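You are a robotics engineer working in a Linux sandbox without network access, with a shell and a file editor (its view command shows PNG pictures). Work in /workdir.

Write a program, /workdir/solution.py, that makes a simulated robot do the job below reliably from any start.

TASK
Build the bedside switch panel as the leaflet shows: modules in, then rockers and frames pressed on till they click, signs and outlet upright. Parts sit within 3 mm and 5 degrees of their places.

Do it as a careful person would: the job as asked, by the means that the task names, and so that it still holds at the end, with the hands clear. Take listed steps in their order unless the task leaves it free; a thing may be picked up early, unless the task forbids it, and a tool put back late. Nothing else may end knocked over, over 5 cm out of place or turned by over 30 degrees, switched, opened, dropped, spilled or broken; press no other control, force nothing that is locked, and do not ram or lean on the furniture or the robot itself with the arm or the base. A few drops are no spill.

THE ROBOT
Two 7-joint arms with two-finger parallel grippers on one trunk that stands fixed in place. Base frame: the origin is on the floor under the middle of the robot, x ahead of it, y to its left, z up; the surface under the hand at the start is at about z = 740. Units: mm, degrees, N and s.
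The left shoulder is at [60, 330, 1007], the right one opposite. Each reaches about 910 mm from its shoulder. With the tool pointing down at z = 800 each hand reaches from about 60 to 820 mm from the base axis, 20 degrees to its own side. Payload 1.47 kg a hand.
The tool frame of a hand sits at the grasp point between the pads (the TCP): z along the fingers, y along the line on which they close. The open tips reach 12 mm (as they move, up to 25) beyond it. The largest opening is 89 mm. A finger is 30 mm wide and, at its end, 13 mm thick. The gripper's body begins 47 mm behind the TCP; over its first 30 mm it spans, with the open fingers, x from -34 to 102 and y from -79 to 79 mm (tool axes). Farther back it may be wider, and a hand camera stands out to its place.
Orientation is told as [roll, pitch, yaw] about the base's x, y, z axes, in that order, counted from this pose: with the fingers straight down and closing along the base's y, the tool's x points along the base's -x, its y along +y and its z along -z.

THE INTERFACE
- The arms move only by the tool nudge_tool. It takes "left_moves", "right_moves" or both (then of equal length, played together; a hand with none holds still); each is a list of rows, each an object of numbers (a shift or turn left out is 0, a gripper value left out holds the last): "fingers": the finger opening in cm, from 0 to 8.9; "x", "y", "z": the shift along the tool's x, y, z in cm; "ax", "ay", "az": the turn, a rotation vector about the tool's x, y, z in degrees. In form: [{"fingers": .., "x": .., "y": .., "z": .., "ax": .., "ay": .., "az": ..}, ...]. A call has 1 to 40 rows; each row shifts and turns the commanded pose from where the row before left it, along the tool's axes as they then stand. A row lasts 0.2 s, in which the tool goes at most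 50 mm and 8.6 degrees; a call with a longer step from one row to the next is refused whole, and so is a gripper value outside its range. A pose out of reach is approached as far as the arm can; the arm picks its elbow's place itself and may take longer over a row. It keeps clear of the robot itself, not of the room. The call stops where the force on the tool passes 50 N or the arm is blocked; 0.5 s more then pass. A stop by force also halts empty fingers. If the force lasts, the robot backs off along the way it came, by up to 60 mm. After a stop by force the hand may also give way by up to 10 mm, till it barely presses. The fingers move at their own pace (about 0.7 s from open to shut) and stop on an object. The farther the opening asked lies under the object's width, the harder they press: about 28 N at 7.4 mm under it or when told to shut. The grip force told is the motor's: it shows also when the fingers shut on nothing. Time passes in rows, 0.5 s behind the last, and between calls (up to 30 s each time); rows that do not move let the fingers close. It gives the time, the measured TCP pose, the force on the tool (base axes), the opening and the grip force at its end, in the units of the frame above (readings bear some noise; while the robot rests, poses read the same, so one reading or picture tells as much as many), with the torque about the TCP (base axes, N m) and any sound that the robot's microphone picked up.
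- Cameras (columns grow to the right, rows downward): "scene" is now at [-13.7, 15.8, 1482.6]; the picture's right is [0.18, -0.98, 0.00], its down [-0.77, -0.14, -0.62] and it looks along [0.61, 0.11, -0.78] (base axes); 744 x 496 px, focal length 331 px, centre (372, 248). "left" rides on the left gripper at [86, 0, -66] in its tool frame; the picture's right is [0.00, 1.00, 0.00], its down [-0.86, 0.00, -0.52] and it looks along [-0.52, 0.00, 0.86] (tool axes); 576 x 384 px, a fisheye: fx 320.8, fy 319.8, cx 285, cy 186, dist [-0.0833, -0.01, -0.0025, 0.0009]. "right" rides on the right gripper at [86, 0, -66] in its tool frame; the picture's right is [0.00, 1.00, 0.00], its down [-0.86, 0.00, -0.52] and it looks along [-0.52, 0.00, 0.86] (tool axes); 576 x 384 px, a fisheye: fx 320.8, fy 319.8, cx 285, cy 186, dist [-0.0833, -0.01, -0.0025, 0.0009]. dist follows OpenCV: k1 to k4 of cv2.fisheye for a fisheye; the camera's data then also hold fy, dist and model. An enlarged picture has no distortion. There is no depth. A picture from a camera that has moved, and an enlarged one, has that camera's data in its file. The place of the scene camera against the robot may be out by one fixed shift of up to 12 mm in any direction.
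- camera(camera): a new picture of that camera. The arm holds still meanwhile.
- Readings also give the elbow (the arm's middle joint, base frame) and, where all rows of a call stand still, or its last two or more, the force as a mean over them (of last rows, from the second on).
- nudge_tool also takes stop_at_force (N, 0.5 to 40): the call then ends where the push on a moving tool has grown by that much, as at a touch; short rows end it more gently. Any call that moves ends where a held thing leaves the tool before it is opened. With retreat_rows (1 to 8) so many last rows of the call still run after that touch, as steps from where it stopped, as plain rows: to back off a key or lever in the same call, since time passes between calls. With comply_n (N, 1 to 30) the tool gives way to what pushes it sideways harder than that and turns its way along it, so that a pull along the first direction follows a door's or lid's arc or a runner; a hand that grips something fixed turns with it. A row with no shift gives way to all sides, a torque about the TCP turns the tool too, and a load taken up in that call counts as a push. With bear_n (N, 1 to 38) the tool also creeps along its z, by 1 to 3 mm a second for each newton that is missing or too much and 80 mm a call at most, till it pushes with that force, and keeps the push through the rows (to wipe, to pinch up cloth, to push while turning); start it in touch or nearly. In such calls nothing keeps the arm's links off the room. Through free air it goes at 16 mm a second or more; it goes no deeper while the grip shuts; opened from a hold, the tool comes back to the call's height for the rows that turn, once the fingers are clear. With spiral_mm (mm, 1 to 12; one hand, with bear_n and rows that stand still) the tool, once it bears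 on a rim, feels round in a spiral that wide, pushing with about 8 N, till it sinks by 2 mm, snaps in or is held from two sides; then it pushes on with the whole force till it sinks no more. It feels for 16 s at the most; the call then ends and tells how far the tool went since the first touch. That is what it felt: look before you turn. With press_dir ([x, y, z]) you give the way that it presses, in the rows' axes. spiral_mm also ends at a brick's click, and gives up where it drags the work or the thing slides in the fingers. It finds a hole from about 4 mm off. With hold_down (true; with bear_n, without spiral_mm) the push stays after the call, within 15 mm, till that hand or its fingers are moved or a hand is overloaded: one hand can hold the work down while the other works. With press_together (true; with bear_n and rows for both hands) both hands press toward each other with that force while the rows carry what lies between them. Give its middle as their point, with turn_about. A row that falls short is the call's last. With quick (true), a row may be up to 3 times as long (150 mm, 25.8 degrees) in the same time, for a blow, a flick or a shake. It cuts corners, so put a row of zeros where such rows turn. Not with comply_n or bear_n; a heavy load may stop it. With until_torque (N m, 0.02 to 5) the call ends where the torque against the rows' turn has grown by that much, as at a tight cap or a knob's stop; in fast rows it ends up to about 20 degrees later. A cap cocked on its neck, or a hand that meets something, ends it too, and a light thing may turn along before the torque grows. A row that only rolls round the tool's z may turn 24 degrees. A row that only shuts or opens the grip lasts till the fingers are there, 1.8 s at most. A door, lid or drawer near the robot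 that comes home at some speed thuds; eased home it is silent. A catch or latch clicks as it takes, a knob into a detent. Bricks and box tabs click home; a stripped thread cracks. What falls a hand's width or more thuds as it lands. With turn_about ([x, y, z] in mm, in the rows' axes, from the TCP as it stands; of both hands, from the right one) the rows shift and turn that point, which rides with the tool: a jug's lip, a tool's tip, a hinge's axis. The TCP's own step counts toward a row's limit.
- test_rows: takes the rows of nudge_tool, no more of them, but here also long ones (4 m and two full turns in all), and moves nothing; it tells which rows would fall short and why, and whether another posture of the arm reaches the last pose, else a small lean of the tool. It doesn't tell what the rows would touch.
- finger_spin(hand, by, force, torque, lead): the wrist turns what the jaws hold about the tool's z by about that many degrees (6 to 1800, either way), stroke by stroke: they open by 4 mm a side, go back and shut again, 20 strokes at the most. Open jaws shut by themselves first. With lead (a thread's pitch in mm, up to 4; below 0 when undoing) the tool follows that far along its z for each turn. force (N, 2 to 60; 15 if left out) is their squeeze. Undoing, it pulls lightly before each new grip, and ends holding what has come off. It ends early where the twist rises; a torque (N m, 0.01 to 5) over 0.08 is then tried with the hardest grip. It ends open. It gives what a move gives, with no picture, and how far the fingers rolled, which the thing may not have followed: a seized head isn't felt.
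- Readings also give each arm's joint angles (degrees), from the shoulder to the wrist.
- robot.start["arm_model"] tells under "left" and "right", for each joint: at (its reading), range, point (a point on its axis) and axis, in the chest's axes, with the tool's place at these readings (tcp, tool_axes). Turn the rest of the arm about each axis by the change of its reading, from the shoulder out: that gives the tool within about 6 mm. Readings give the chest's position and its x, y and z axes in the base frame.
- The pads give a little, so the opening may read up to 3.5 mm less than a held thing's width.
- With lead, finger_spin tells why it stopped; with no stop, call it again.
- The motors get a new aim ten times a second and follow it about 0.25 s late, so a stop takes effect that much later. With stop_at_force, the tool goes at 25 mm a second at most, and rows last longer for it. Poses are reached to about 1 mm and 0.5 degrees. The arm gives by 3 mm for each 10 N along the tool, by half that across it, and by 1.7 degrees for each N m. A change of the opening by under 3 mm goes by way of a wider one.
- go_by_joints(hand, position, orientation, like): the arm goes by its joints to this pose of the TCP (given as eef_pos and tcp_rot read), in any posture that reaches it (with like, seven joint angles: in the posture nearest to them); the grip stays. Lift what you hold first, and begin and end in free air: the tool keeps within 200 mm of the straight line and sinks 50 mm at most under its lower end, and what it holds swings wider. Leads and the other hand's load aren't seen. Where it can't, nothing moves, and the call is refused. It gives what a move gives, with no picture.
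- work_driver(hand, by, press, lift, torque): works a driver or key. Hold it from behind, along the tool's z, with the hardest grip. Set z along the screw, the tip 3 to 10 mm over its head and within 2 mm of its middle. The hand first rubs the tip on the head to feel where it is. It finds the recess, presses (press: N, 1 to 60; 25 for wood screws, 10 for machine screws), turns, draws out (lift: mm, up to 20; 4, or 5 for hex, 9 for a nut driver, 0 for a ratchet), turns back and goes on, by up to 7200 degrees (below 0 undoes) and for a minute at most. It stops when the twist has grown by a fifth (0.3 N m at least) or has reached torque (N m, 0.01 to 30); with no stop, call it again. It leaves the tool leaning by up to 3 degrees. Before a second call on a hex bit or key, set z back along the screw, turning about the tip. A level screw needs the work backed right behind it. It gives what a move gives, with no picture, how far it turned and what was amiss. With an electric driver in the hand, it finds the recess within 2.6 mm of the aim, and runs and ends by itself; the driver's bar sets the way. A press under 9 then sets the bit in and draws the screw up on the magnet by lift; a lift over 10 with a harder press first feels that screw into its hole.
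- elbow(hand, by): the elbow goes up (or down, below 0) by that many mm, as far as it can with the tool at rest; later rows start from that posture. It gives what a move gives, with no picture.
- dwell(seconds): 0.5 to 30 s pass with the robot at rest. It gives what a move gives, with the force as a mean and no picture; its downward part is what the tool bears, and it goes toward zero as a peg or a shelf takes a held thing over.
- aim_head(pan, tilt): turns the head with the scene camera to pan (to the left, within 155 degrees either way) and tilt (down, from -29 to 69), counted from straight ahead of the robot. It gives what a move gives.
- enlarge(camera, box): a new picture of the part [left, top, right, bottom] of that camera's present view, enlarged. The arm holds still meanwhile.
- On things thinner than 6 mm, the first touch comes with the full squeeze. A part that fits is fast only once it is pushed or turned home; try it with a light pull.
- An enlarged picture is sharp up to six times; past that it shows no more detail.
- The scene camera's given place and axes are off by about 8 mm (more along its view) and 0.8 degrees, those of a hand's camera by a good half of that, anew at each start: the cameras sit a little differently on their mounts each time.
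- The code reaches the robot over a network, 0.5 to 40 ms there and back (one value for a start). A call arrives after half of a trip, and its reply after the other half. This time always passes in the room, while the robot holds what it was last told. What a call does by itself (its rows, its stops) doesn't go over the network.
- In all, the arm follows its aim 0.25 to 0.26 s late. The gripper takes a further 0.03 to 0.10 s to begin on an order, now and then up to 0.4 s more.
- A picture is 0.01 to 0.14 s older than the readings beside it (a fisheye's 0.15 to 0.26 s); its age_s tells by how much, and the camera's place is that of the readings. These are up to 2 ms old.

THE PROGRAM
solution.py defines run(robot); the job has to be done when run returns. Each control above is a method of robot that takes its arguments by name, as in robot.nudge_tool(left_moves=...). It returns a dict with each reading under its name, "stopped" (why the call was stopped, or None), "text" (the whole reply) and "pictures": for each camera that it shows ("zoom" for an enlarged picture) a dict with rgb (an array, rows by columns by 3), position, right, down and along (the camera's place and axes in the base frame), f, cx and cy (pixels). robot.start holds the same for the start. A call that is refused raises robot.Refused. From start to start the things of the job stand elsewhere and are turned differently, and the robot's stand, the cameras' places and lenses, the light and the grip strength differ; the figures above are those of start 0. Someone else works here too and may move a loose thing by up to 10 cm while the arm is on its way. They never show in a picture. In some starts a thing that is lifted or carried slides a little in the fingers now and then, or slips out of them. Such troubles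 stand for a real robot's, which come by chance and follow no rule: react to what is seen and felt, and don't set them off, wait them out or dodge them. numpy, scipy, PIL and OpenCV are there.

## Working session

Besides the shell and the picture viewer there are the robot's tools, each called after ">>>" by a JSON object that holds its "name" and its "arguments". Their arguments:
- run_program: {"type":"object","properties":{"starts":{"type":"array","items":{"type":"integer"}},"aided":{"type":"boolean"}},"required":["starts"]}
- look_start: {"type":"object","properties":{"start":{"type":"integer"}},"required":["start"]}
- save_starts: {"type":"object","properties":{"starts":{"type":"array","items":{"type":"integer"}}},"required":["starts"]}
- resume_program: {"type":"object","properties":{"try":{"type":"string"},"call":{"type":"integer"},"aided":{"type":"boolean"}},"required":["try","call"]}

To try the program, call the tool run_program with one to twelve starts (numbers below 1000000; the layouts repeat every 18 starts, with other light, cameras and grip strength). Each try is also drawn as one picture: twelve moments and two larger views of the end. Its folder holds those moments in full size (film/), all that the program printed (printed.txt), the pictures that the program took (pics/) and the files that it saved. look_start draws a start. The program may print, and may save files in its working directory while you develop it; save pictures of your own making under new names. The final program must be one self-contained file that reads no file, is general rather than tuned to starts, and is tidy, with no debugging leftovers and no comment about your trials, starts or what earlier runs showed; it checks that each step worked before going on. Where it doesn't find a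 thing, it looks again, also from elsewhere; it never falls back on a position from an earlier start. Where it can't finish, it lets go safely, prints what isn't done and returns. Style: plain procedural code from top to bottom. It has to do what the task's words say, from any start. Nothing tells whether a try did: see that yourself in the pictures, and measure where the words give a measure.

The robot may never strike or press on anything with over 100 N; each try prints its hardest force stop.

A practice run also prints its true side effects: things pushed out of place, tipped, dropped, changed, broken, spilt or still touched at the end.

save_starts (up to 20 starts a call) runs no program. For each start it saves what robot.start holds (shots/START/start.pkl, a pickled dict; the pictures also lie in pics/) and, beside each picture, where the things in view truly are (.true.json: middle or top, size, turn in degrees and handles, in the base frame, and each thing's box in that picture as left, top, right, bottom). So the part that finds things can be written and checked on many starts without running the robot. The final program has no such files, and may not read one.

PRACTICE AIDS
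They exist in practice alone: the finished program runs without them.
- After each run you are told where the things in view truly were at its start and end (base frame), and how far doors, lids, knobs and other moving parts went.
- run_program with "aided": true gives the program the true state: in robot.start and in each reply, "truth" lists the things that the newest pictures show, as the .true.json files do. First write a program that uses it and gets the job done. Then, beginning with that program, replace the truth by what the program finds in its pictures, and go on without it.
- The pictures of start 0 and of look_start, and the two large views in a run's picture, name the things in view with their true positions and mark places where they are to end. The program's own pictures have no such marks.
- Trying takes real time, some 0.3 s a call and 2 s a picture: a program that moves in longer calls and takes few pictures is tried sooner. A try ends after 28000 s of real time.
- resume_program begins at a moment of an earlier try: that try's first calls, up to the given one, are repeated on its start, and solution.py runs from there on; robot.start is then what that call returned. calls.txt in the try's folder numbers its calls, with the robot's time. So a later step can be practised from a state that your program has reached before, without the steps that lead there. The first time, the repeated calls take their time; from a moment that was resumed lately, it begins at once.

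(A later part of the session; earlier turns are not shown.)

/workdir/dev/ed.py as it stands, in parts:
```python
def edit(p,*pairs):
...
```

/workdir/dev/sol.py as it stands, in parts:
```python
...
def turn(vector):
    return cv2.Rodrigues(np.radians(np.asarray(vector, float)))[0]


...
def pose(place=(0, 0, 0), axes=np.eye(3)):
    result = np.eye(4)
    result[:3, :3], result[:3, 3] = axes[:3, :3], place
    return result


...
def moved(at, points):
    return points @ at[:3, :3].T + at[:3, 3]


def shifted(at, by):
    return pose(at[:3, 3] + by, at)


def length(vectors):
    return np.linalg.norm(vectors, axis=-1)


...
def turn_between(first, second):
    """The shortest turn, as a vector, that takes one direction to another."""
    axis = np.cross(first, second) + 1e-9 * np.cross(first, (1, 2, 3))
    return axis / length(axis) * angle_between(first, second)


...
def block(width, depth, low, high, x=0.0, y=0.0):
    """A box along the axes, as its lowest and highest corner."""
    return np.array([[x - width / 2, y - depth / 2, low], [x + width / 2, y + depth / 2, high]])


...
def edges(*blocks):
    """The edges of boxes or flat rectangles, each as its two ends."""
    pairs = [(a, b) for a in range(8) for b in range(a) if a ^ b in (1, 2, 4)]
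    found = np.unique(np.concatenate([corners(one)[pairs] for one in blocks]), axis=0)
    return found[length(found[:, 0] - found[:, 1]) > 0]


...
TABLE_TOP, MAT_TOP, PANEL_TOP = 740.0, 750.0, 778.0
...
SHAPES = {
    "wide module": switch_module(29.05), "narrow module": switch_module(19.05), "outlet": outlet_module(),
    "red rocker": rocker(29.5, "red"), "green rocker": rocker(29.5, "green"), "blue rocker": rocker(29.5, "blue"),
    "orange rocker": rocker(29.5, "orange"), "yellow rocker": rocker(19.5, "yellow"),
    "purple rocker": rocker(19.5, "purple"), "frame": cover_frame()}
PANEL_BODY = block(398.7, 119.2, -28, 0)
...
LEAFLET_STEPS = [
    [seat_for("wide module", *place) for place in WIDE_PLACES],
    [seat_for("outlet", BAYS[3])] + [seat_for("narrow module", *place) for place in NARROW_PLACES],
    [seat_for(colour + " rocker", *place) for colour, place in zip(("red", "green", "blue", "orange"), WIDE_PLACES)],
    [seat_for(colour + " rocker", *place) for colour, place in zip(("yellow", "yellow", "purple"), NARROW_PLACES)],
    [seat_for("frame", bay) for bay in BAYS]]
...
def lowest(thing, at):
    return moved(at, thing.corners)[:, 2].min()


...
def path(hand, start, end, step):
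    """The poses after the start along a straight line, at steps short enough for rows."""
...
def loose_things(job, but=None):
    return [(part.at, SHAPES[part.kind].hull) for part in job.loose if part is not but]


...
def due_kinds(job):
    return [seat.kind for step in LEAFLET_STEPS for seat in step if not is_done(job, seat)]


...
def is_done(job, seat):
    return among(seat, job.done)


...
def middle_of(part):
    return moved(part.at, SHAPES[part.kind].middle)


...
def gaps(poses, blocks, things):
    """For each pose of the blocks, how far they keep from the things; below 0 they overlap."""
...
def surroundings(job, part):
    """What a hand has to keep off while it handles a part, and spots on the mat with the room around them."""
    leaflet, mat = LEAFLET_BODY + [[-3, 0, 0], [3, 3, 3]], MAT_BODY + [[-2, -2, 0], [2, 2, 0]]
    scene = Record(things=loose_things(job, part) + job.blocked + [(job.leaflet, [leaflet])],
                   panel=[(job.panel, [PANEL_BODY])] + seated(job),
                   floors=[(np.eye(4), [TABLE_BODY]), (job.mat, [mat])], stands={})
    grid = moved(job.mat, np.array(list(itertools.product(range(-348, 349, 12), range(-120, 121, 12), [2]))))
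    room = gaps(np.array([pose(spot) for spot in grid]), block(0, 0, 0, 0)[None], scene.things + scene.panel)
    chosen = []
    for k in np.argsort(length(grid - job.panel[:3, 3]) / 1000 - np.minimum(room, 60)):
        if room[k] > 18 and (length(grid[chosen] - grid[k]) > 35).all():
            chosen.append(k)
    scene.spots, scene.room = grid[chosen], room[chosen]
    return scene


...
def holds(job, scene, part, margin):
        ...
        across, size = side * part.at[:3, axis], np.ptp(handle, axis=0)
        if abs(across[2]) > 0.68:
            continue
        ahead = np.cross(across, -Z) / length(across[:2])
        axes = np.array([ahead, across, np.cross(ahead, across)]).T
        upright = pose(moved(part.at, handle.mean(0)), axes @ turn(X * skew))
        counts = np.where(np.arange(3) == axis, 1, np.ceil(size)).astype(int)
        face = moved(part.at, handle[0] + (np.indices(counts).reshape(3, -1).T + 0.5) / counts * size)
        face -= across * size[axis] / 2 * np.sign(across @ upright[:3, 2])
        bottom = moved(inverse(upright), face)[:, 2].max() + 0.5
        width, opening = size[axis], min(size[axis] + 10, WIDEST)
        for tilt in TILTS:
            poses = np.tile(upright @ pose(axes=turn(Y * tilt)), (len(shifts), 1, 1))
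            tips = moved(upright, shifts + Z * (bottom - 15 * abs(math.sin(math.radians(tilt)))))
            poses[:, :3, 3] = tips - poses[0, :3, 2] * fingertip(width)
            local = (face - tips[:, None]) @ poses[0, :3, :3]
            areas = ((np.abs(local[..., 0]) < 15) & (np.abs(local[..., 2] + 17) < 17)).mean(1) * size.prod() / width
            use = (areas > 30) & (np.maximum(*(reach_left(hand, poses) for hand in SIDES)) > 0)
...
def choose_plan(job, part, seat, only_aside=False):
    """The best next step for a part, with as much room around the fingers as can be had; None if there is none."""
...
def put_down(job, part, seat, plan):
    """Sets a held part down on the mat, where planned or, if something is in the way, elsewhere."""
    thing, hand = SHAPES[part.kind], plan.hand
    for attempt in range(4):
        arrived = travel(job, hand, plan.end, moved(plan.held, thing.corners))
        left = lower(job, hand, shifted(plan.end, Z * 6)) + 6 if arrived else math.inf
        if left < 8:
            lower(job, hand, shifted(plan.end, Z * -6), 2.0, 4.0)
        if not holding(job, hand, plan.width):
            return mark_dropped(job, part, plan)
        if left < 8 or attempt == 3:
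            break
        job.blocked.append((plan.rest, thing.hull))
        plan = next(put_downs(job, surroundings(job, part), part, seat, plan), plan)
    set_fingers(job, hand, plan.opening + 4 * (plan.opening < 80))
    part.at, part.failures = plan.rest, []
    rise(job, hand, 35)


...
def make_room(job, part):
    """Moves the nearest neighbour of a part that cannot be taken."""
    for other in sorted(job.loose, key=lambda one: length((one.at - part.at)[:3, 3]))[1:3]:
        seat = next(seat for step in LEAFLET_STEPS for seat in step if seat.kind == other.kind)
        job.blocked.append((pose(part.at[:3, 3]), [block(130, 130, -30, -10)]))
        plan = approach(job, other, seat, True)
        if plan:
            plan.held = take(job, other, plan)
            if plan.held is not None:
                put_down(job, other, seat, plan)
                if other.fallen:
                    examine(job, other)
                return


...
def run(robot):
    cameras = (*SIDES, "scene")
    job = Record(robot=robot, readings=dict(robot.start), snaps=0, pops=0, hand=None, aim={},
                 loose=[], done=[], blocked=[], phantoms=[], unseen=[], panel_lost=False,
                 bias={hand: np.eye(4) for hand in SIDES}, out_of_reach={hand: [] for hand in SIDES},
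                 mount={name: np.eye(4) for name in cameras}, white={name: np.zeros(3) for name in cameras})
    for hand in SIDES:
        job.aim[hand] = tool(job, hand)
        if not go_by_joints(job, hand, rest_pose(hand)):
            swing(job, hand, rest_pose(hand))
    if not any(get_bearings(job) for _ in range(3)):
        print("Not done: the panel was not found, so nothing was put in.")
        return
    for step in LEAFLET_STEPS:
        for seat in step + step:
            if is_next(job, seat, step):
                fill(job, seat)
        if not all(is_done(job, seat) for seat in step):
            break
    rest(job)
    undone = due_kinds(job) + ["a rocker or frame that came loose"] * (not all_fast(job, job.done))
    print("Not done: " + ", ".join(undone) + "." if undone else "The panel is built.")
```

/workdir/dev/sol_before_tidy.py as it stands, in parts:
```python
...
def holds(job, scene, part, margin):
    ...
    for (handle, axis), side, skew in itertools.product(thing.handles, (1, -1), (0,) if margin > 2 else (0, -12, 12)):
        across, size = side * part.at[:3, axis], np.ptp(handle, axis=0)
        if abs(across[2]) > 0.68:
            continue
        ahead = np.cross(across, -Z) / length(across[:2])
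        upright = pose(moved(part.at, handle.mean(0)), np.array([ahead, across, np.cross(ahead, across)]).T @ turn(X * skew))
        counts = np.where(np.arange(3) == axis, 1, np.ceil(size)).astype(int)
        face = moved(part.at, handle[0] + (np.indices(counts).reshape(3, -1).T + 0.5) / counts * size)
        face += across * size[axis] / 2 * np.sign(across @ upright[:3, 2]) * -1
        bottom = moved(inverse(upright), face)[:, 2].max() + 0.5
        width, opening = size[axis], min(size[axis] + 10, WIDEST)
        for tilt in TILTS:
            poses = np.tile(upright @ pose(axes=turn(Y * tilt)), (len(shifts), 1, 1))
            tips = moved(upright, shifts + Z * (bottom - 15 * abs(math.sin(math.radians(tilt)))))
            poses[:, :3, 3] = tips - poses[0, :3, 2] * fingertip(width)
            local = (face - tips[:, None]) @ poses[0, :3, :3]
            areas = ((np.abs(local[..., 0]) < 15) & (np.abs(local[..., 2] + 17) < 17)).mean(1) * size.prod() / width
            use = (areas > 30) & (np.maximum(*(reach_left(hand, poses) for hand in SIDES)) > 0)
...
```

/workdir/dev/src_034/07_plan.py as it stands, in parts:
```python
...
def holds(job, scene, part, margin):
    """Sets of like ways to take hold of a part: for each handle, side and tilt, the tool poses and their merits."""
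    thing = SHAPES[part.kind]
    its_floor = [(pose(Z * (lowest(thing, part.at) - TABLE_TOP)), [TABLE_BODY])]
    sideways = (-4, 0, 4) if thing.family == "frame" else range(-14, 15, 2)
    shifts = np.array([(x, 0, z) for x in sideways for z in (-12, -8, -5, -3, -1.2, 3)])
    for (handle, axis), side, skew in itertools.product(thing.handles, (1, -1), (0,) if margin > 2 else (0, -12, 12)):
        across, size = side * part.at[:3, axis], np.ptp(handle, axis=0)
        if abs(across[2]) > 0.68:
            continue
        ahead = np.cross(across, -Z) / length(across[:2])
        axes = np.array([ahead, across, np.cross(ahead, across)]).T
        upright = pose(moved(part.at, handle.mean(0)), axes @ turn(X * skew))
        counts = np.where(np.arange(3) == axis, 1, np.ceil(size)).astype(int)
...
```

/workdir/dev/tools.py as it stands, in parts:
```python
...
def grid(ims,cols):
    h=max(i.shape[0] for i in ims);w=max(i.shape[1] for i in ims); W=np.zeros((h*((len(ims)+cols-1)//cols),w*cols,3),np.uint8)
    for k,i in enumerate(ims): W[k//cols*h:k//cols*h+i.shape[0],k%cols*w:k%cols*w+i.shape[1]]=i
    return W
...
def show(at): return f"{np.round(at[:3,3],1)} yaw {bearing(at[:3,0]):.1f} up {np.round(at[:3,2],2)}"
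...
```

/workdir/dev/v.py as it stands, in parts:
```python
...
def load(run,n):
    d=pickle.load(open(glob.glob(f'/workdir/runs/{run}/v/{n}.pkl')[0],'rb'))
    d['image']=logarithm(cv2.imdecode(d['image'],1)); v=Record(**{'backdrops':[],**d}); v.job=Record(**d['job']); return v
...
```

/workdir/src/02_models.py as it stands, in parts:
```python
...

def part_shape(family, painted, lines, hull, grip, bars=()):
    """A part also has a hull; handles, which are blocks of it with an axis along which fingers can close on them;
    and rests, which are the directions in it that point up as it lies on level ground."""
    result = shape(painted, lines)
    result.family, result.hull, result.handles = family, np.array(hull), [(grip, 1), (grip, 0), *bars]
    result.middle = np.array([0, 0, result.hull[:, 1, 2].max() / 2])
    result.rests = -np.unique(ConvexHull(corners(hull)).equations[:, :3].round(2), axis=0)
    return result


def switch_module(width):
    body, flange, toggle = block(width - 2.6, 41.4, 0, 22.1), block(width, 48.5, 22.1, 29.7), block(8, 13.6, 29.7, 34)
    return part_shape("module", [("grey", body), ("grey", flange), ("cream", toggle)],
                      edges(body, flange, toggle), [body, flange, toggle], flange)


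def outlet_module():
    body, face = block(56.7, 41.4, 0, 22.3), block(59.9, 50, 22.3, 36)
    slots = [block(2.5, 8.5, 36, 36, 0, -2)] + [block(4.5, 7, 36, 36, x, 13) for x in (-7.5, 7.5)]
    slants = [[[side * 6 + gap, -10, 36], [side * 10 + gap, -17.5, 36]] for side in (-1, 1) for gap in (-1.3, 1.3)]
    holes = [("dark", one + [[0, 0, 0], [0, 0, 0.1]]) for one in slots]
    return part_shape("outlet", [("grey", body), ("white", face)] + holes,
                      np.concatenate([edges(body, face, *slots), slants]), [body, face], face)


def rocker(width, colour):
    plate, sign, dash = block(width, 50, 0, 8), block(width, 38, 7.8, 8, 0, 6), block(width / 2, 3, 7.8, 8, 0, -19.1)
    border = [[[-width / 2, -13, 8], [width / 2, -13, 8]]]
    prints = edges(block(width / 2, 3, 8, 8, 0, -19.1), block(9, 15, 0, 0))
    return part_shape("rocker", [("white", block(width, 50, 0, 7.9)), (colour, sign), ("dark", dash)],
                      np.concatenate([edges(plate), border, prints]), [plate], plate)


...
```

```bash
cd /workdir; grep -n -A22 "locate v 138 " runs/030_start64/log.txt | grep -v "locate\|lower\|nudge_tool" | cut -c1-170 | head -30; echo; grep -n -A75 "FILL yellow rocker 44.5" runs/036_start4010/log.txt | grep -v "lower\|nudge_tool" | cut -c1-170 | head -60
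```

```text
715-2551.1 c873  examine True red rocker [312.7 -86.2 768.6] y90 u[100  -3   2] moved [-14.5  -6.1   2.3]
716-2551.1 c873  plan red rocker left w30/40  roll61 tilt-12 -> roll0 tilt30 [550.6 129.8 750. ] y80 u[  0   0 100] 1.2s
721-2575.4 c877 NOTE doubt red rocker v 139
726-2609.7 c881  examine True red rocker [363.5 -79.1 773.9] y-58 u[-97   0 -23] moved [50.8  7.1  5.3]
727-2609.7 c881  plan red rocker left w50/60  roll-128 tilt-13 -> roll0 tilt50 [627.1  56.4 750. ] y-26 u[  0   0 100] 0.9s
729-2652.0 c888  take False off [-0.3  0.2 40.8] op 59.5
730-2652.0 c888 NOTE take failed red rocker
731-2652.0 c888  plan red rocker left w50/60  roll-128 tilt-13 -> roll0 tilt50 [627.1  56.4 750. ] y-26 u[  0   0 100] 0.9s
734-2656.8 c893  examine True green rocker [362.9 -68.2 763. ] y-147 u[-86   2 -51] moved [ -0.6  11.  -10.8]
735-2656.8 c893 NOTE kind red rocker is green rocker
736-2656.8 c893  plan green rocker left w50/60 slim roll-119 tilt-27 -> roll-15 tilt54 [628.3  22.  750. ] y136 u[  0   0 100] 0.6s

377: 895.5 c574 == FILL yellow rocker 44.5
378- 895.5 c574  plan yellow rocker right w50/62  roll-3 tilt0 -> roll-141 tilt0 SEAT 0.2s
379- 902.8 c580   locate v 85 yellow rocker 2 reach 14 -> yellow rocker [ 714.3 -309.   753.5] y-176 u[-11 -18 -98] q0.06 a0.28 2.4s
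380- 902.8 c580   locate v 85 yellow rocker 2 reach 14 -> yellow rocker [ 715.5 -314.4  752.9] y-2 u[-35  -8 -93] q0.23 a0.43 6.2s
381- 902.8 c580   locate v 85 yellow rocker 1 reach 80 -> yellow rocker [ 619.4 -291.4  748.5] y173 u[-68  17  71] q0.70 a0.92 8.1s
382- 922.8 c583   locate v 86 frame 1 reach 10 -> frame [ 562.6 -289.8  749.5] y76 u[  0   0 100] q0.75 a0.95 1.9s
383- 922.8 c583   locate v 86 yellow rocker 2 reach 14 -> yellow rocker [ 611.2 -291.5  751.2] y37 u[-97  24   5] q0.84 a0.87 3.1s
384- 932.3 c586   locate v 87 yellow rocker 1 reach 14 -> yellow rocker [ 598.5 -302.6  747.7] y166 u[29 15 95] q0.60 a0.85 1.9s
385- 932.3 c586  examine True yellow rocker [ 598.5 -302.6  747.7] y166 u[29 15 95] moved [-107.    -6.9    7.7]
386- 932.3 c586  plan yellow rocker right w20/30  roll-106 tilt0 -> roll-0 tilt-13 [ 495.5 -187.3  750. ] y-75 u[  0   0 100] 2.5s
387- 940.4 c590   locate v 88 yellow rocker 2 reach 14 -> yellow rocker [ 599.5 -311.5  749.5] y-25 u[-20 -30  93] q0.71 a0.74 4.0s
388- 940.4 c590   locate v 88 yellow rocker 2 reach 14 -> yellow rocker [ 607.  -321.7  750. ] y172 u[-90  23  38] q0.81 a0.96 8.9s
389- 959.2 c594   locate v 89 yellow rocker 1 reach 14 -> yellow rocker [ 606.  -312.2  749.8] y-12 u[-97  24   4] q0.79 a0.94 1.8s
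390- 965.5 c597   locate v 90 yellow rocker 1 reach 14 -> yellow rocker [ 596.7 -318.   754.6] y-14 u[-18  24 -95] q0.76 a0.91 1.9s
391- 965.5 c597  examine True yellow rocker [ 596.7 -318.   754.6] y-14 u[-18  24 -95] moved [ -1.8 -15.5   6.9]
392- 965.5 c597  plan yellow rocker right w20/30  roll74 tilt0 -> roll88 tilt-11 [ 532.8 -188.1  758. ] y19 u[   0    0 -100] 4.5s
394- 983.5 c605  take False off [ 0.1 -0.2 40.1] op 29.2
395- 983.5 c605 NOTE take failed yellow rocker
396- 983.5 c605  plan yellow rocker right w20/30  roll74 tilt0 -> roll90 tilt13 [ 532.6 -183.8  758. ] y17 u[   0    0 -100] 5.1s
397- 992.9 c610   locate v 91 yellow rocker 1 reach 14 -> yellow rocker [ 602.  -305.2  750.6] y179 u[-9 38 92] q0.74 a0.70 2.2s
398- 992.9 c610   locate v 91 yellow rocker 2 reach 14 -> yellow rocker [ 624.6 -292.3  763.8] y-120 u[-89  22  41] q0.58 a0.74 7.1s
399- 992.9 c610   locate v 91 yellow rocker 1 reach 80 -> yellow rocker [ 617.3 -290.7  766.8] y-121 u[ 89 -21 -41] q0.58 a0.75 9.7s
400- 992.9 c610 NOTE doubt yellow rocker v 91
401-1015.6 c614   locate v 92 yellow rocker 1 reach 14 -> yellow rocker [ 601.2 -298.4  750.3] y168 u[ 97 -24  -7] q0.76 a0.96 0.7s
402-1020.8 c617   locate v 93 yellow rocker 1 reach 14 -> yellow rocker [ 596.7 -310.8  748.8] y166 u[ 17 -31  93] q0.65 a0.67 2.0s
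403-1020.8 c617   locate v 93 yellow rocker 2 reach 14 -> yellow rocker [ 605.4 -319.4  750.5] y155 u[-94  24  25] q0.77 a0.76 8.4s
404-1020.8 c617   locate v 93 yellow rocker 1 reach 80 -> yellow rocker [ 570.7 -211.3  752.8] y-7 u[ 94   0 -34] q0.76 a0.91 9.9s
405-1020.8 c617  examine False yellow rocker [ 570.7 -211.3  752.8] y-7 u[ 94   0 -34] moved [-26.  106.7  -1.8]
406-1020.8 c617 NOTE gone yellow rocker v 93
407-1020.8 c617  plan yellow rocker right w50/62  roll-10 tilt0 -> roll39 tilt0 SEAT 0.2s
408-1044.5 c620   locate v 94 yellow rocker 2 reach 14 -> yellow rocker [ 419.8 -240.3  749.9] y-176 u[  0   0 100] q0.83 a1.00 1.6s
409-1044.5 c620  examine True yellow rocker [ 419.8 -240.3  749.9] y-176 u[  0   0 100] moved [ 0.4 -0.1 -0.1]
410-1044.5 c620  plan yellow rocker right w50/62  roll-10 tilt-0 -> roll39 tilt0 SEAT 0.2s
412-1052.3 c624  take True off [-0.6  0.3  0.1] op 49.9
413-1057.8 c629   held v 95 [-1.5 -0.5 -0. ] r[ 0.1  3.4 -0.3] q0.56 in tool [ 2.2 -0.4 24.4]
414-1057.8 c629   seat [ 0.5  0.1 -0. ] r[ 0.  0. -0.] a0.96 MISS [-1.6 -0.5 30.4] r[ 0.1  3.5 -0.5]
416-1063.4 c634   held v 96 [-0.1 -0.  -0.1] r[-0.  -0.2  0.3] q0.63 in tool [ 2.3 -0.4 24.6]
417-1063.4 c634   seat [-0.4 -0.  -0. ] r[0.  0.  0.1] a0.96 MISS [0.2 0.  6.4] r[-0.  -0.2  0.1]
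420-1066.4 c635   press True [-0.9  0.3  0.2] r[-0.  -0.1  0.2]
421-1069.5 c638 == END yellow rocker True real 2670 cpu 399
422-1069.5 c638 == FILL yellow rocker 24.2
423-1075.4 c652 head view 97
424-1075.4 c652   locate v 97 yellow rocker 1 reach 20 -> yellow rocker [371.9 444.5 740.1] y88 u[  0   0 100] q0.55 a0.96 2.5s
425-1075.4 c652 stock 6 missing [] 3s
426-1075.4 c652 NOTE stock v 97 missing []
427-1075.4 c652  plan yellow rocker left w50/60  roll67 tilt0 -> roll0 tilt0 [532.6 207.6 750. ] y-15 u[  0   0 100] 0.6s
428-1085.7 c656   locate v 98 yellow rocker 2 reach 14 -> yellow rocker [370.5 445.2 739.9] y87 u[  0   0 100] q0.54 a1.00 2.3s
429-1085.7 c656  examine True yellow rocker [370.5 445.2 739.9] y87 u[  0   0 100] moved [-1.3  0.8 -0.2]
430-1085.7 c656  plan yellow rocker left w50/60  roll66 tilt0 -> roll-0 tilt-0 [532.6 207.6 750. ] y-15 u[  0   0 100] 0.9s
432-1095.2 c660  take True off [0.2 0.4 1.8] op 50.0
436-1105.8 c667  put down yellow rocker [532.6 207.6 750. ] y-15 u[  0   0 100]
437-1105.8 c667  plan yellow rocker left w50/62  roll0 tilt0 -> roll-42 tilt0 SEAT 0.2s
438-1109.9 c672   locate v 99 yellow rocker 2 reach 14 -> yellow rocker [532.7 208.6 750. ] y-15 u[  0   0 100] q0.79 a1.00 1.8s
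439-1109.9 c672  examine True yellow rocker [532.7 208.6 750. ] y-15 u[  0   0 100] moved [ 0.1  0.9 -0. ]
440-1109.9 c672  plan yellow rocker left w50/62  roll-0 tilt0 -> roll-42 tilt0 SEAT 0.2s
442-1117.7 c676  take True off [-0.4  0.2  1. ] op 49.8
443-1122.2 c681   held v 100 [ 0.2  1.  -0. ] r[-0.4 -4.3  0.3] q0.79 in tool [10.  -0.5 25.7]
444-1122.2 c681   seat [ 0.4  0.8 -0. ] r[ 0.  0. -0.] a0.95 MISS [ 0.1 -0.1 29.8] r[-0.2 -4.1  0.4]
446-1127.7 c687   held v 101 [-1.1 -0.2 -0. ] r[-0.4  1.9 -0. ] q0.67 in tool [ 8.9 -0.  25.9]
447-1127.7 c687   seat [-0.4 -0.2 -0. ] r[0.  0.  0.1] a0.90 MISS [-0.7 -0.3  6.5] r[-0.4  1.8 -0.1]
```

```bash
cd /workdir; awk '/FILL frame/{f=1} f' runs/036_start4007/log.txt | cut -c1-190 | grep -v "locate" | head -120
```

```text
1268.8 c804 == FILL frame -133.5
1268.8 c804  plan frame left w86/89  roll76 tilt-0 -> roll96 tilt0 SEAT 0.3s
1273.7 c809  examine True frame [624.6 474.7 749.6] y90 u[  0   0 100] moved [ 0.1  0.1 -0.7]
1273.7 c809  plan frame left w86/89  roll76 tilt0 -> roll96 tilt0 SEAT 0.3s
1280.5 c812    lower left 0.8 xy [0.1 1.1]
1284.9 c817    lower left 0.4 xy [-0.8 -1.1]
1286.3 c818  take True off [-0.7 -0.9  0.3] op 86.1
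1291.5 c823   held v 99 [ 0.1  0.  -0. ] r[-0.1 -0.2  0.2] q0.62 in tool [ 0.8  0.1 15.2]
1291.5 c823   seat [-0.2  0.2  0. ] r[ 0.   0.  -0.1] a0.79 MISS [-0.   0.5 45.8] r[-0.2 -0.   0.3]
1294.4 c825    lower left -0.7 xy [-0.5  1.1]
1298.3 c831   held v 100 [ 0.4  0.1 -0.1] r[-0.4 -0.  -0.1] q0.57 in tool [ 0.5  0.2 15.2]
1298.3 c831   seat [-0.6  0.5  0. ] r[ 0.  0. -0.] a0.84 MISS [ 0.6 -0.8 18.5] r[-0.5 -0.1 -0.3]
1303.1 c837   held v 101 [ 0.2 -0.3  0. ] r[-0.1 -0.2 -0. ] q0.62 in tool [ 0.5 -0.2 15.1]
1303.1 c837   seat [ 0.1 -0.4  0. ] r[0. 0. 0.] a0.85 MISS [ 0.6 -0.2 17.9] r[-0.1 -0.2  0.2]
1307.4 c838     nudge_tool ['heard: snap', 'stopped in row 14 (left hand): TOUCH'] F [0.6, -2.8, -0.3] op 86.1
1307.4 c838    lower left 2.0 xy [ 0.6 -1.1]
1307.4 c838   press True [ 1.7 -0.2 -0.3] r[-0.4 -0.4  0.2]
1310.7 c841 == END frame True real 2999 cpu 391
1310.7 c841 == FILL frame -44.5
1310.7 c841  plan frame left w86/89  roll127 tilt-0 -> roll107 tilt0 SEAT 0.2s
1314.0 c844  examine True frame [500.  461.6 749.6] y144 u[  0   0 100] moved [ 0.8  0.6 -1.4]
1314.0 c844  plan frame left w86/89  roll128 tilt-0 -> roll107 tilt0 SEAT 0.2s
1319.2 c847    lower left 0.3 xy [-0.5  0.9]
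1323.5 c852    lower left 0.1 xy [0.5 0.8]
1324.5 c853  take True off [0.5 0.8 0.2] op 86.1
1329.4 c858   held v 103 [-0.7  0.4 -0.1] r[ 0.4 -0.5  0.5] q0.61 in tool [ 0.2  0.1 15.1]
1329.4 c858   seat [ 0.8 -0.   0. ] r[0.  0.  0.1] a0.90 MISS [-2.   0.4 45.8] r[ 0.3 -0.7  0.3]
1333.3 c860    lower left 0.5 xy [-1.1  1.5]
1336.5 c865   held v 104 [-0.2 -0.1 -0.1] r[-0.5  0.1 -0.2] q0.67 in tool [ 0.4  0.2 15.2]
1336.5 c865   seat [-0.3 -0.1  0. ] r[ 0.  0. -0.] a0.88 MISS [-0.   0.3 17.7] r[-0.3 -0.   0.1]
1340.7 c866     nudge_tool ['heard: snap'] F [-0.4, -0.3, 0.8] op 86.1
1340.7 c866    lower left 2.0 xy [-0.1 -0.1]
1340.7 c866   press True [ 0.6  0.3 -0.3] r[-0.1 -0.2  0.1]
1344.0 c869 == END frame True real 3057 cpu 394
1344.0 c869 == FILL frame 44.5
1344.0 c869  plan frame left w86/89  roll-0 tilt-0 -> roll-62 tilt0 SEAT 0.4s
1349.1 c873  examine True frame [ 455.  -149.8  749.4] y129 u[  0   0 100] moved [-0.1  0.  -0.6]
1349.1 c873  plan frame left w86/89  roll-0 tilt0 -> roll-62 tilt0 SEAT 0.2s
1354.2 c876    lower left -0.2 xy [ 0.7 -1.4]
1357.7 c880    lower left 0.0 xy [-0.4  0. ]
1358.6 c881  take True off [-0.3 -0.1  0.4] op 86.0
1363.4 c886   held v 106 [ 0. -0.  0.] r[ 0.2  0.3 -0. ] q0.65 in tool [ 0.1  0.1 15. ]
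1363.4 c886   seat [0.6 0.2 0. ] r[0. 0. 0.] a0.93 MISS [-1.  -0.8 46.2] r[ 0.3  0.3 -0.2]
1366.3 c888    lower left 0.8 xy [0.3 0.4]
1368.0 c891   held v 107 [0.1 0.1 0.2] r[-0.  0. -0.] q0.66 in tool [ 0.1  0.2 15.2]
1368.0 c891   seat [ 0.4 -0.1  0. ] r[ 0.  0. -0.] a0.94 MISS [-0.3  0.4 17.9] r[ 0.3  0.3 -0.2]
1372.4 c892     nudge_tool ['heard: snap', 'stopped in row 14 (left hand): TOUCH'] F [0.2, 0.7, -0.2] op 86.0
1372.4 c892    lower left 2.4 xy [-0.2  0.5]
1372.4 c892   press True [-1.  -0.  -0.2] r[ 0.2  0.3 -0.2]
1375.7 c895 == END frame True real 3121 cpu 398
1375.7 c895 == FILL frame 133.5
1375.7 c895  plan frame right w86/89  roll13 tilt1 -> roll49 tilt0 SEAT 0.2s
1386.1 c903  examine True frame [ 589.  -234.3  749.3] y23 u[  0   0 100] moved [-0.6 -0.1 -1.7]
1386.1 c903  plan frame right w86/89  roll12 tilt-0 -> roll49 tilt0 SEAT 0.2s
1391.3 c906    lower left -1.0 xy [-1.2  0. ]
1395.5 c911    lower left -0.0 xy [0.8 0.3]
1396.5 c912  take True off [0.6 0.7 1.2] op 86.1
1400.8 c917   held v 109 [ 1.6 -0.  -0.1] r[-0.1 -0.   0.1] q0.61 in tool [-2.2 -0.2 16.4]
1400.8 c917   seat [-0.8 -0.3  0. ] r[0.  0.  0.2] a0.97 MISS [ 1.9 -0.  45. ] r[ 0.1 -0.2  0. ]
1404.1 c919    lower left -0.0 xy [-1.2  0.2]
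1408.1 c925   held v 110 [ 0.1 -0.1 -0.1] r[-0.3 -0.1 -0.1] q0.65 in tool [-2.3 -0.4 16.5]
1408.1 c925   seat [-0.  -0.3  0. ] r[ 0.   0.  -0.1] a0.99 MISS [-0.2  0.1 18. ] r[-0.4  0.   0.1]
1411.5 c926     nudge_tool ['stopped in row 8 (right hand): TOUCH'] F [-0.7, 0.1, -0.4] op 86.1
1411.5 c926    lower left 14.9 xy [-0.6  1.4]
1412.7 c927 NOTE bear6
1417.8 c928     nudge_tool ['the right tool went since the first touch: [0.1, -0.5, -6.5]', 'stopped in row 3 (right hand): it sank and bears again, or is held from two sides'] F [1.1, 0.5, 
1417.8 c928 NOTE spiral
1419.1 c929     nudge_tool ['stopped in row 4 (right hand): TOUCH'] F [0.3, 0.0, 0.6] op 86.1
1419.1 c929    lower left 8.4 xy [0.3 0.1]
1420.2 c930 NOTE bear14
1420.2 c930   press False [-0.7  0.9  3.9] r[-0.2  0.   0.3]
1420.2 c930 NOTE press failed frame
1423.7 c934   held v 111 [ 2.1 -0.7  0.3] r[  0.3 -11.8   0.1] q0.34 in tool [-4.5 -1.1 16.2]
1423.7 c934 NOTE held v 111 [ 2.1 -0.7  0.3] r[  0.3 -11.8   0.1]
1423.7 c934   seat [-0.3  0.2  0. ] r[ 0.  0. -0.] a0.94 MISS [ 1.8 -1.1 21.4] r[  0.1 -11.9   0.8]
1427.0 c938   held v 112 [0.7 1.6 0.1] r[-0.3 -1.2 -1.1] q0.63 in tool [-5.1  0.6 15.9]
1427.0 c938   seat [-0.1 -0.1  0. ] r[0.  0.  0.1] a0.94 MISS [ 0.7  1.7 18. ] r[-0.3 -1.1 -1. ]
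1431.7 c944   held v 113 [-0.2  0.1  0. ] r[-0.   0.2  0.1] q0.62 in tool [-5.   0.7 15.9]
1431.7 c944   seat [ 0.1 -0.   0. ] r[ 0.   0.  -0.1] a0.96 MISS [-0.5  0.8 17.9] r[0.  0.  0.2]
1436.4 c950   held v 114 [-0.1  0.2  0. ] r[ 0.  -0.1 -0.1] q0.59 in tool [-4.8  0.8 15.9]
1436.4 c950   seat [ 0.1 -0.2  0. ] r[ 0.   0.  -0.1] a0.96 MISS [-0.6  0.1 18.5] r[ 0.  -0.1  0.3]
1439.4 c951     nudge_tool ['stopped in row 8 (right hand): TOUCH'] F [1.2, 0.5, -0.2] op 86.1
1439.4 c951    lower left 13.9 xy [-0.3  0.4]
1440.5 c952 NOTE bear6
1446.9 c953     nudge_tool ['the right tool went since the first touch: [0.3, -3.2, -8.4]', 'stopped in row 3 (right hand): it sank and bears again, or is held from two sides'] F [0.0, -0.8,
1446.9 c953 NOTE spiral
1448.2 c954     nudge_tool ['stopped in row 4 (right hand): TOUCH'] F [-0.8, -0.2, 1.1] op 86.1
1448.2 c954    lower left 4.5 xy [-0.1 -0.2]
1449.3 c955 NOTE bear14
1449.3 c955   press False [0.6 1.2 1.6] r[-0.4  0.8 -0.1]
1449.3 c955 NOTE press failed frame
1452.8 c959   held v 115 [-0.3  0.1  0. ] r[-0.  -0.7  0.4] q0.36 in tool [-4.5  0.9 15.8]
1452.8 c959   seat [-0.3 -0.3  0. ] r[ 0.   0.  -0.2] a0.98 MISS [-0.4  0.9 20.6] r[-0.4  0.3  0.5]
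1455.2 c962   held v 116 [-0.1 -0.2 -0. ] r[-0.1 -0.4 -0. ] q0.35 in tool [-4.5  0.9 15.4]
1455.2 c962   seat [0.2 0.  0. ] r[0.  0.  0.1] a0.97 MISS [-0.3 -0.2 18.5] r[ 0.1 -0.5 -0. ]
1459.4 c963     nudge_tool ['stopped in row 14 (right hand): TOUCH'] F [1.1, -1.1, 2.3] op 86.1
1459.4 c963    lower left 5.4 xy [ 0.6 -0.8]
1460.6 c964 NOTE bear6
1477.3 c965     nudge_tool ['the right tool went since the first touch: [-0.3, -0.2, 0.1]'] F [5.3, -2.0, 6.4] op 86.1
1477.3 c965 NOTE spiral
1478.4 c966 NOTE bear14
1478.4 c966   press False [0.8 0.4 2.4] r[-0.4 -0.3 -2.6]
1478.4 c966 NOTE press failed frame
1487.5 c971    lower left 0.3 xy [ 0.9 -0.3]
1488.8 c972     nudge_tool ['stopped in row 4 (right hand): TOUCH'] F [-0.3, 0.9, 0.6] op 86.1
1488.8 c972    lower left 8.0 xy [1.9 0.9]
1491.2 c974  put down frame [ 478.2 -160.2  750. ] y-158 u[  0   0 100]
1491.2 c974  plan frame right w86/89  roll-0 tilt-0 -> roll48 tilt0 SEAT 0.3s
1494.6 c978  examine True frame [ 480.3 -158.4  749.4] y23 u[  0   0 100] moved [ 2.1  1.8 -0.6]
1494.6 c978  plan frame right w86/89  roll0 tilt-0 -> roll48 tilt0 SEAT 0.2s
1499.0 c981    lower left -1.2 xy [1.5 0.2]
1501.2 c983     nudge_tool ['stopped in row 3 (right hand): TOUCH'] F [0.0, -0.2, 2.1] op 88.6
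1501.2 c983    lower left -0.4 xy [1.1 0.3]
1502.1 c984  take True off [0.9 0.6 1.1] op 86.1
1506.2 c988   held v 118 [ 1.1 -0.4 -0.1] r[-0.4 -0.1 -0.2] q0.64 in tool [-2.1 -0.5 16.4]
1506.2 c988   seat [-1. -4.  0.] r[ 0.   0.  -0.3] a0.96 MISS [ 1.6  3.4 44.4] r[-0.2  0.   0.1]
1510.5 c990    lower left 1.6 xy [-0.7  0.4]
1514.4 c996   held v 119 [-0.1  0.1 -0.1] r[-0.1 -0.   0. ] q0.65 in tool [-2.1 -0.3 16.4]
1514.4 c996   seat [ 0.  -0.3  0. ] r[ 0.   0.  -0.2] a0.96 MISS [ 0.4  1.1 17.9] r[ 0.1 -0.   0.2]
1517.9 c1000   held v 120 [-0.1  0.1 -0.1] r[ 0.1  0.  -0. ] q0.63 in tool [-2.  -0.2 16.5]
```

```bash
cd /workdir; python3 - <<'EOF'
import sys; sys.path.insert(0,'dev')
from ed import edit
edit('src/07_plan.py',
"""        face -= across * size[axis] / 2 * np.sign(across @ upright[:3, 2])
""","""        face += across * size[axis] / 2 * np.sign(across @ upright[:3, 2])
""",
"""    scene = Record(things=loose_things(job, part) + job.blocked + [(job.leaflet, [leaflet])],
""","""    scene = Record(things=loose_things(job, part) + [(job.leaflet, [leaflet])],
""",
"""        if room[k] > 18 and (length(grid[chosen] - grid[k]) > 35).all():
""","""        avoided = any(length(grid[k, :2] - spot[:2]) < 75 for spot in job.avoided)
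        if room[k] > 18 and not avoided and (length(grid[chosen] - grid[k]) > 35).all():
""")
edit('src/08_handle.py',"        job.blocked.append((plan.rest, thing.hull))\n","        job.avoided.append(moved(plan.rest, thing.middle))\n")
edit('src/09_job.py',"        job.blocked.append((pose(part.at[:3, 3]), [block(130, 130, -30, -10)]))\n","        job.avoided.append(middle_of(part))\n","blocked=[]","avoided=[]")
EOF
sh dev/build.sh; grep -n blocked dev/sol.py
cat > dev/t59.py <<'EOF'
"""parts lying against the panel: how often is there no plan?"""
from tools import *
import sol as S
rng=np.random.default_rng(int(sys.argv[1])); t0=time.time()
files=glob.glob('/workdir/runs/033_*/v/[2-6]0.pkl')
while time.time()-t0<float(sys.argv[2]):
    d=pickle.load(open(rng.choice(files),'rb')); job=Record(**d['job']); job.avoided=[]
    if not job.loose: continue
    fam=SHAPES[due_kinds(job)[0]].family if False else None
    job.done=[s for st in LEAFLET_STEPS for s in st if any(o.kind==s.kind and np.allclose(o.at,s.at) for o in job.done)]
    kind=due_kinds(job)[0]; part=[p for p in job.loose if p.kind==kind]
    if not part: continue
    part=part[0]; th=SHAPES[kind]; seat=[s for st in LEAFLET_STEPS for s in st if s.kind==kind and not is_done(job,s)][0]
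    rests=[u for u in th.rests if np.abs(u).max()>.95 and not(th.family=='module' and u[2]<-.5)]
    up=rests[rng.integers(len(rests))] if th.family!='rocker' else rng.choice([1,-1])*Z
    ax=turn(Z*(rng.uniform(0,360) if rng.random()<.6 else 90*rng.integers(4)+rng.normal()*4))@turn(turn_between(up,Z))
    x=rng.uniform(-200,200); at=pose(moved(job.panel,np.array([x,130,0])),ax); at=shifted(at,Z*(MAT_TOP-lowest(th,at)))
    g=gaps(at[None],th.hull,[(job.panel,[PANEL_BODY])])[0]; gap=rng.uniform(0,4)
    at=shifted(at,-job.panel[:3,1]*(g-gap))
    if gaps(at[None],th.hull,loose_things(job,part))[0]<25: continue
    part.at=at; part.failures=[]
    p=choose_plan(job,part,seat)
    print('NONE' if p is None else f'ok w{p.width:.0f} m{p.merit:.0f}'+' slim'*bool(p.slim),kind,up.round(1),show(at),f'gap {gap:.1f}',flush=True)
EOF
cd dev; (python3 t59.py 1 240 > /tmp/a.txt 2>&1 &) ; python3 t59.py 2 240 > /tmp/b.txt 2>&1; sleep 12; cat /tmp/a.txt /tmp/b.txt | wc -l;  cat /tmp/a.txt /tmp/b.txt | grep -c slim; cat /tmp/a.txt /tmp/b.txt | grep -v "^ok" | cut -c1-150
```

```text
2037 dev/sol.py
322
12
NONE narrow module [-1.   0.   0.1] [411.3  19.1 758.2] yaw -76.2 up [ 0.24 -0.97  0.06] gap 1.8
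NONE narrow module [-0.  1.  0.] [509.3 -68.5 774.3] yaw -10.2 up [-0.18 -0.98  0.  ] gap 3.2
NONE wide module [0.  1.  0.2] [503.  130.8 770.4] yaw 3.6 up [ 0.06 -0.99  0.16] gap 1.2
NONE wide module [ 1.  -0.   0.1] [612.7 -30.5 763.2] yaw 99.8 up [ 0.17 -0.98  0.06] gap 2.2
NONE narrow module [-0.  1.  0.] [510.1  29.7 774.3] yaw -19.1 up [-0.33 -0.95  0.  ] gap 2.3
NONE narrow module [0.  1.  0.2] [615.6 -16.8 770.4] yaw -31.4 up [-0.51 -0.84  0.16] gap 1.2
NONE narrow module [-1. -0.  0.] [468.4  14.4 759.5] yaw 4.0 up [-0.07  1.    0.  ] gap 2.5
NONE narrow module [ 1.  -0.   0.1] [480.8 -32.1 758.2] yaw 49.4 up [-0.65 -0.76  0.06] gap 2.3
NONE narrow module [-1.   0.   0.1] [511.  214.6 758.2] yaw 59.4 up [0.51 0.86 0.06] gap 2.1
NONE wide module [-1.  0.  0.] [518.5 305.1 764.5] yaw 8.7 up [-0.15  0.99  0.  ] gap 1.5
NONE outlet [-1.  -0.   0.1] [ 488.9 -137.8  778.3] yaw -132.6 up [-0.67 -0.73  0.07] gap 3.7
NONE narrow module [-1. -0.  0.] [520.7  51.5 759.5] yaw 14.0 up [-0.24  0.97  0.  ] gap 0.5
NONE narrow module [-0. -1. -0.] [521.   39.2 774.3] yaw 49.7 up [-0.76  0.65  0.  ] gap 2.8
NONE outlet [ 0.  -1.   0.2] [621.8 132.6 770.3] yaw -0.1 up [0.   0.98 0.19] gap 2.4
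NONE narrow module [-1. -0.  0.] [413.9 -30.6 759.5] yaw -14.1 up [0.24 0.97 0.  ] gap 2.9
NONE narrow module [-0. -1. -0.] [448.9 -79.9 774.3] yaw -19.5 up [0.33 0.94 0.  ] gap 0.2
NONE narrow module [-1.   0.   0.1] [622.1 146.2 758.2] yaw 102.2 up [-0.21  0.98  0.06] gap 2.9
NONE wide module [-0. -1. -0.] [524.   17.5 774.3] yaw 48.1 up [-0.74  0.67  0.  ] gap 2.4
NONE narrow module [-0.  1.  0.] [448.3  14.6 774.3] yaw 5.8 up [ 0.1  -0.99  0.  ] gap 0.2
NONE outlet [-1.  -0.   0.1] [432.7 239.2 778.3] yaw 118.6 up [-0.48  0.88  0.07] gap 1.9
NONE narrow module [0.  1.  0.2] [412.9 -55.1 770.4] yaw -26.2 up [-0.44 -0.89  0.16] gap 1.2
NONE wide module [1. 0. 0.] [514.4 -34.7 764.5] yaw -5.2 up [0.09 1.   0.  ] gap 3.8
NONE narrow module [-0.  1.  0.] [520.5  29.8 774.3] yaw -130.1 up [-0.76  0.64  0.  ] gap 2.3
NONE narrow module [0.  1.  0.2] [399.2  76.2 770.4] yaw 1.3 up [ 0.02 -0.99  0.16] gap 0.2
NONE wide module [-0.  1.  0.] [402.3 -17.7 774.3] yaw 176.5 up [0.06 1.   0.  ] gap 1.1
NONE narrow module [1. 0. 0.] [514.9  64.8 759.5] yaw -4.9 up [0.09 1.   0.  ] gap 3.3
NONE wide module [-1.   0.   0.1] [511.3  -1.8 763.2] yaw -76.1 up [ 0.24 -0.97  0.06] gap 0.8
NONE narrow module [-1. -0.  0.] [527.5  41.6 759.5] yaw 47.4 up [-0.74  0.68  0.  ] gap 0.1
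NONE narrow module [ 1.  -0.   0.1] [530.1 -52.2 758.2] yaw 37.1 up [-0.8  -0.6   0.06] gap 2.4
NONE narrow module [0.  1.  0.2] [501.7 254.3 770.4] yaw 0.0 up [ 0.   -0.99  0.16] gap 1.2
NONE narrow module [-1.   0.   0.1] [529.8 127.7 758.2] yaw 133.6 up [-0.69  0.72  0.06] gap 2.1
NONE narrow module [0.  1.  0.2] [504.5 195.4 770.4] yaw -4.1 up [-0.07 -0.98  0.16] gap 1.9
NONE narrow module [-0. -1. -0.] [499.7 -39.8 774.3] yaw -4.9 up [0.09 1.   0.  ] gap 2.0
NONE wide module [ 1.  -0.   0.1] [512.8 157.  763.2] yaw -107.3 up [0.3  0.95 0.06] gap 3.6
NONE narrow module [1. 0. 0.] [476.  150.5 759.5] yaw 29.9 up [-0.5   0.87  0.  ] gap 1.8
NONE narrow module [-1. -0.  0.] [524.1 -32.  759.5] yaw 16.6 up [-0.29  0.96  0.  ] gap 3.1
NONE narrow module [1. 0. 0.] [510.5  -4.7 759.5] yaw -161.2 up [ 0.32 -0.95  0.  ] gap 1.1
NONE wide module [-1.   0.   0.1] [518.  176.9 763.2] yaw -92.2 up [-0.04 -1.    0.06] gap 3.9
NONE narrow module [-1.   0.   0.1] [514.1 228.1 758.2] yaw 82.9 up [0.12 0.99 0.06] gap 1.7
NONE narrow module [-1.   0.   0.1] [518.7 273.3 758.2] yaw -89.7 up [ 0.01 -1.    0.06] gap 3.6
NONE narrow module [-1. -0.  0.] [514.7   7.3 759.5] yaw -1.4 up [0.03 1.   0.  ] gap 1.5
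NONE narrow module [0.  1.  0.2] [498.5  -1.  770.4] yaw 162.7 up [0.29 0.94 0.16] gap 0.7
NONE wide module [1. 0. 0.] [516.3 144.9 764.5] yaw -0.6 up [0.01 1.   0.  ] gap 3.4
NONE narrow module [-0.  1.  0.] [501.5 -39.1 774.3] yaw -179.2 up [-0.01  1.    0.  ] gap 2.1
NONE outlet [-0.  1. -0.] [ 474.4 -120.3  775. ] yaw -178.0 up [-0.03  1.    0.  ] gap 2.7
NONE narrow module [-0. -1. -0.] [511.2 -73.2 774.3] yaw 16.1 up [-0.28  0.96  0.  ] gap 2.7
NONE wide module [-1.   0.   0.1] [429.1 -71.4 763.2] yaw -155.0 up [-0.9  -0.42  0.06] gap 1.2
NONE narrow module [0.  1.  0.2] [420.8 -31.  770.4] yaw -132.7 up [-0.73  0.67  0.16] gap 0.4
NONE wide module [-0.  1.  0.] [523.2  18.6 774.3] yaw -133.4 up [-0.73  0.69  0.  ] gap 1.6
NONE narrow module [-1.   0.   0.1] [616.6 -56.2 758.2] yaw 90.1 up [-0.    1.    0.06] gap 3.3
NONE narrow module [0.  1.  0.2] [403.6 171.5 770.4] yaw -4.7 up [-0.08 -0.98  0.16] gap 0.8
NONE narrow module [-0.  1.  0.] [505.4 311.9 774.3] yaw -170.0 up [-0.17  0.98  0.  ] gap 1.7
NONE narrow module [1. 0. 0.] [517.  158.4 759.5] yaw -179.9 up [ 0. -1.  0.] gap 2.2
NONE wide module [-0. -1. -0.] [502.7 103.6 774.3] yaw -169.2 up [ 0.19 -0.98  0.  ] gap 0.5
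NONE narrow module [-1. -0.  0.] [529.1 193.2 759.5] yaw 36.6 up [-0.6  0.8  0. ] gap 3.7
NONE narrow module [-0. -1. -0.] [ 458.7 -132.3  774.3] yaw 165.9 up [-0.24 -0.97  0.  ] gap 0.5
NONE narrow module [-1.   0.   0.1] [517.7  -4.4 758.2] yaw 90.3 up [-0.01  1.    0.06] gap 3.8
NONE narrow module [-0.  -1.   0.2] [ 398.8 -206.7  770.4] yaw -178.4 up [ 0.03 -0.99  0.16] gap 0.8
NONE narrow module [ 1.  -0.   0.1] [420.4 181.5 758.2] yaw 83.7 up [-0.11 -0.99  0.06] gap 2.3
NONE narrow module [-0.  -1.   0.2] [450.6 -52.2 770.4] yaw -159.9 up [ 0.34 -0.93  0.16] gap 1.7
NONE narrow module [0.  1.  0.2] [ 501.7 -126.9  770.4] yaw 11.0 up [ 0.19 -0.97  0.16] gap 3.9
NONE wide module [0.  1.  0.2] [504.4 218.5 770.4] yaw 1.2 up [ 0.02 -0.99  0.16] gap 1.5
NONE narrow module [-1. -0.  0.] [432.2 -69.1 759.5] yaw 120.0 up [-0.87 -0.5   0.  ] gap 3.7
NONE narrow module [0.  1.  0.2] [399.7 -91.5 770.4] yaw 163.0 up [0.29 0.94 0.16] gap 3.0
NONE narrow module [0.  1.  0.2] [ 502.7 -143.3  770.4] yaw 177.4 up [0.04 0.99 0.16] gap 3.6
NONE narrow module [-1.   0.   0.1] [516.5   9.3 758.2] yaw -92.0 up [-0.04 -1.    0.06] gap 1.7
NONE narrow module [0.  1.  0.2] [499.3 142.4 770.4] yaw -0.6 up [-0.01 -0.99  0.16] gap 0.0
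NONE wide module [0.  1.  0.2] [517.2 149.7 770.4] yaw -154.8 up [-0.42  0.89  0.16] gap 0.1
NONE wide module [-0.  1.  0.] [506.   92.  774.3] yaw 165.1 up [0.26 0.97 0.  ] gap 4.0
NONE wide module [-1.  0.  0.] [423.  -66.1 764.5] yaw 160.6 up [-0.33 -0.94  0.  ] gap 0.4
NONE wide module [-1.  0.  0.] [509.2  48.  764.5] yaw -168.4 up [ 0.2  -0.98  0.  ] gap 1.2
NONE narrow module [0.  1.  0.2] [597.7 -16.6 770.4] yaw 176.3 up [0.06 0.99 0.16] gap 0.4
NONE narrow module [-1. -0.  0.] [411.  -32.  759.5] yaw -167.2 up [ 0.22 -0.97  0.  ] gap 0.1
NONE narrow module [-1. -0.  0.] [513.4 258.9 759.5] yaw -157.7 up [ 0.38 -0.93  0.  ] gap 3.5
NONE narrow module [-0.  1.  0.] [500.4  23.8 774.3] yaw 159.1 up [0.36 0.93 0.  ] gap 2.2
NONE wide module [-0. -1. -0.] [506.3 176.8 774.3] yaw -1.3 up [0.02 1.   0.  ] gap 3.1
NONE narrow module [-1. -0.  0.] [426.2 -36.8 759.5] yaw 64.8 up [-0.91  0.43  0.  ] gap 0.3
```

```bash
cd /workdir; python3 - <<'EOF'
import sys; sys.path.insert(0,'dev')
from ed import edit
edit('src/02_models.py',
"def part_shape(family, painted, lines, hull, grip, bars=()):","def part_shape(family, painted, lines, hull, grip, other_handles):",
"[(grip, 1), (grip, 0), *bars]","[(grip, 1), (grip, 0), *other_handles]",
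"edges(body, flange, toggle), [body, flange, toggle], flange)","edges(body, flange, toggle), [body, flange, toggle], flange, [(block(8, 13.6, 0, 34), 2)])",
"""    return part_shape("outlet", [("grey", body), ("white", face)] + holes,
                      np.concatenate([edges(body, face, *slots), slants]), [body, face], face)""",
"""    lines = np.concatenate([edges(body, face, *slots), slants])
    return part_shape("outlet", [("grey", body), ("white", face)] + holes,
                      lines, [body, face], face, [(block(56.7, 41.4, 0, 36), 2)])""",
"prints]), [plate], plate)","prints]), [plate], plate, [(plate, 2)])")
edit('src/07_plan.py',"for z in (-12, -8, -5, -3, -1.2, 3)])","for z in (-38, -30, -20, -12, -8, -5, -3, -1.2, 3)])")
EOF
sh dev/build.sh; cd dev;  (python3 t59.py 1 240 > /tmp/a.txt 2>&1 &) ; python3 t59.py 2 240 > /tmp/b.txt 2>&1; sleep 12; cat /tmp/a.txt /tmp/b.txt | wc -l;  cat /tmp/a.txt /tmp/b.txt | grep -c slim; cat /tmp/a.txt /tmp/b.txt | grep -v "^ok" | cut -c1-150;  cat /tmp/a.txt /tmp/b.txt | cut -d' ' -f1,2 | sort | uniq -c
```

```text
2038 dev/sol.py
421
22
NONE narrow module [-1. -0.  0.] [423.9 207.3 759.5] yaw 75.0 up [-0.97  0.26  0.  ] gap 0.1
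NONE narrow module [-1. -0.  0.] [432.2 -69.1 759.5] yaw 120.0 up [-0.87 -0.5   0.  ] gap 3.7
NONE narrow module [-1. -0.  0.] [426.2 -36.8 759.5] yaw 64.8 up [-0.91  0.43  0.  ] gap 0.3
      3 NONE narrow
     79 ok w19
     37 ok w29
     95 ok w30
     42 ok w34
     67 ok w48
     90 ok w50
      8 ok w60
```

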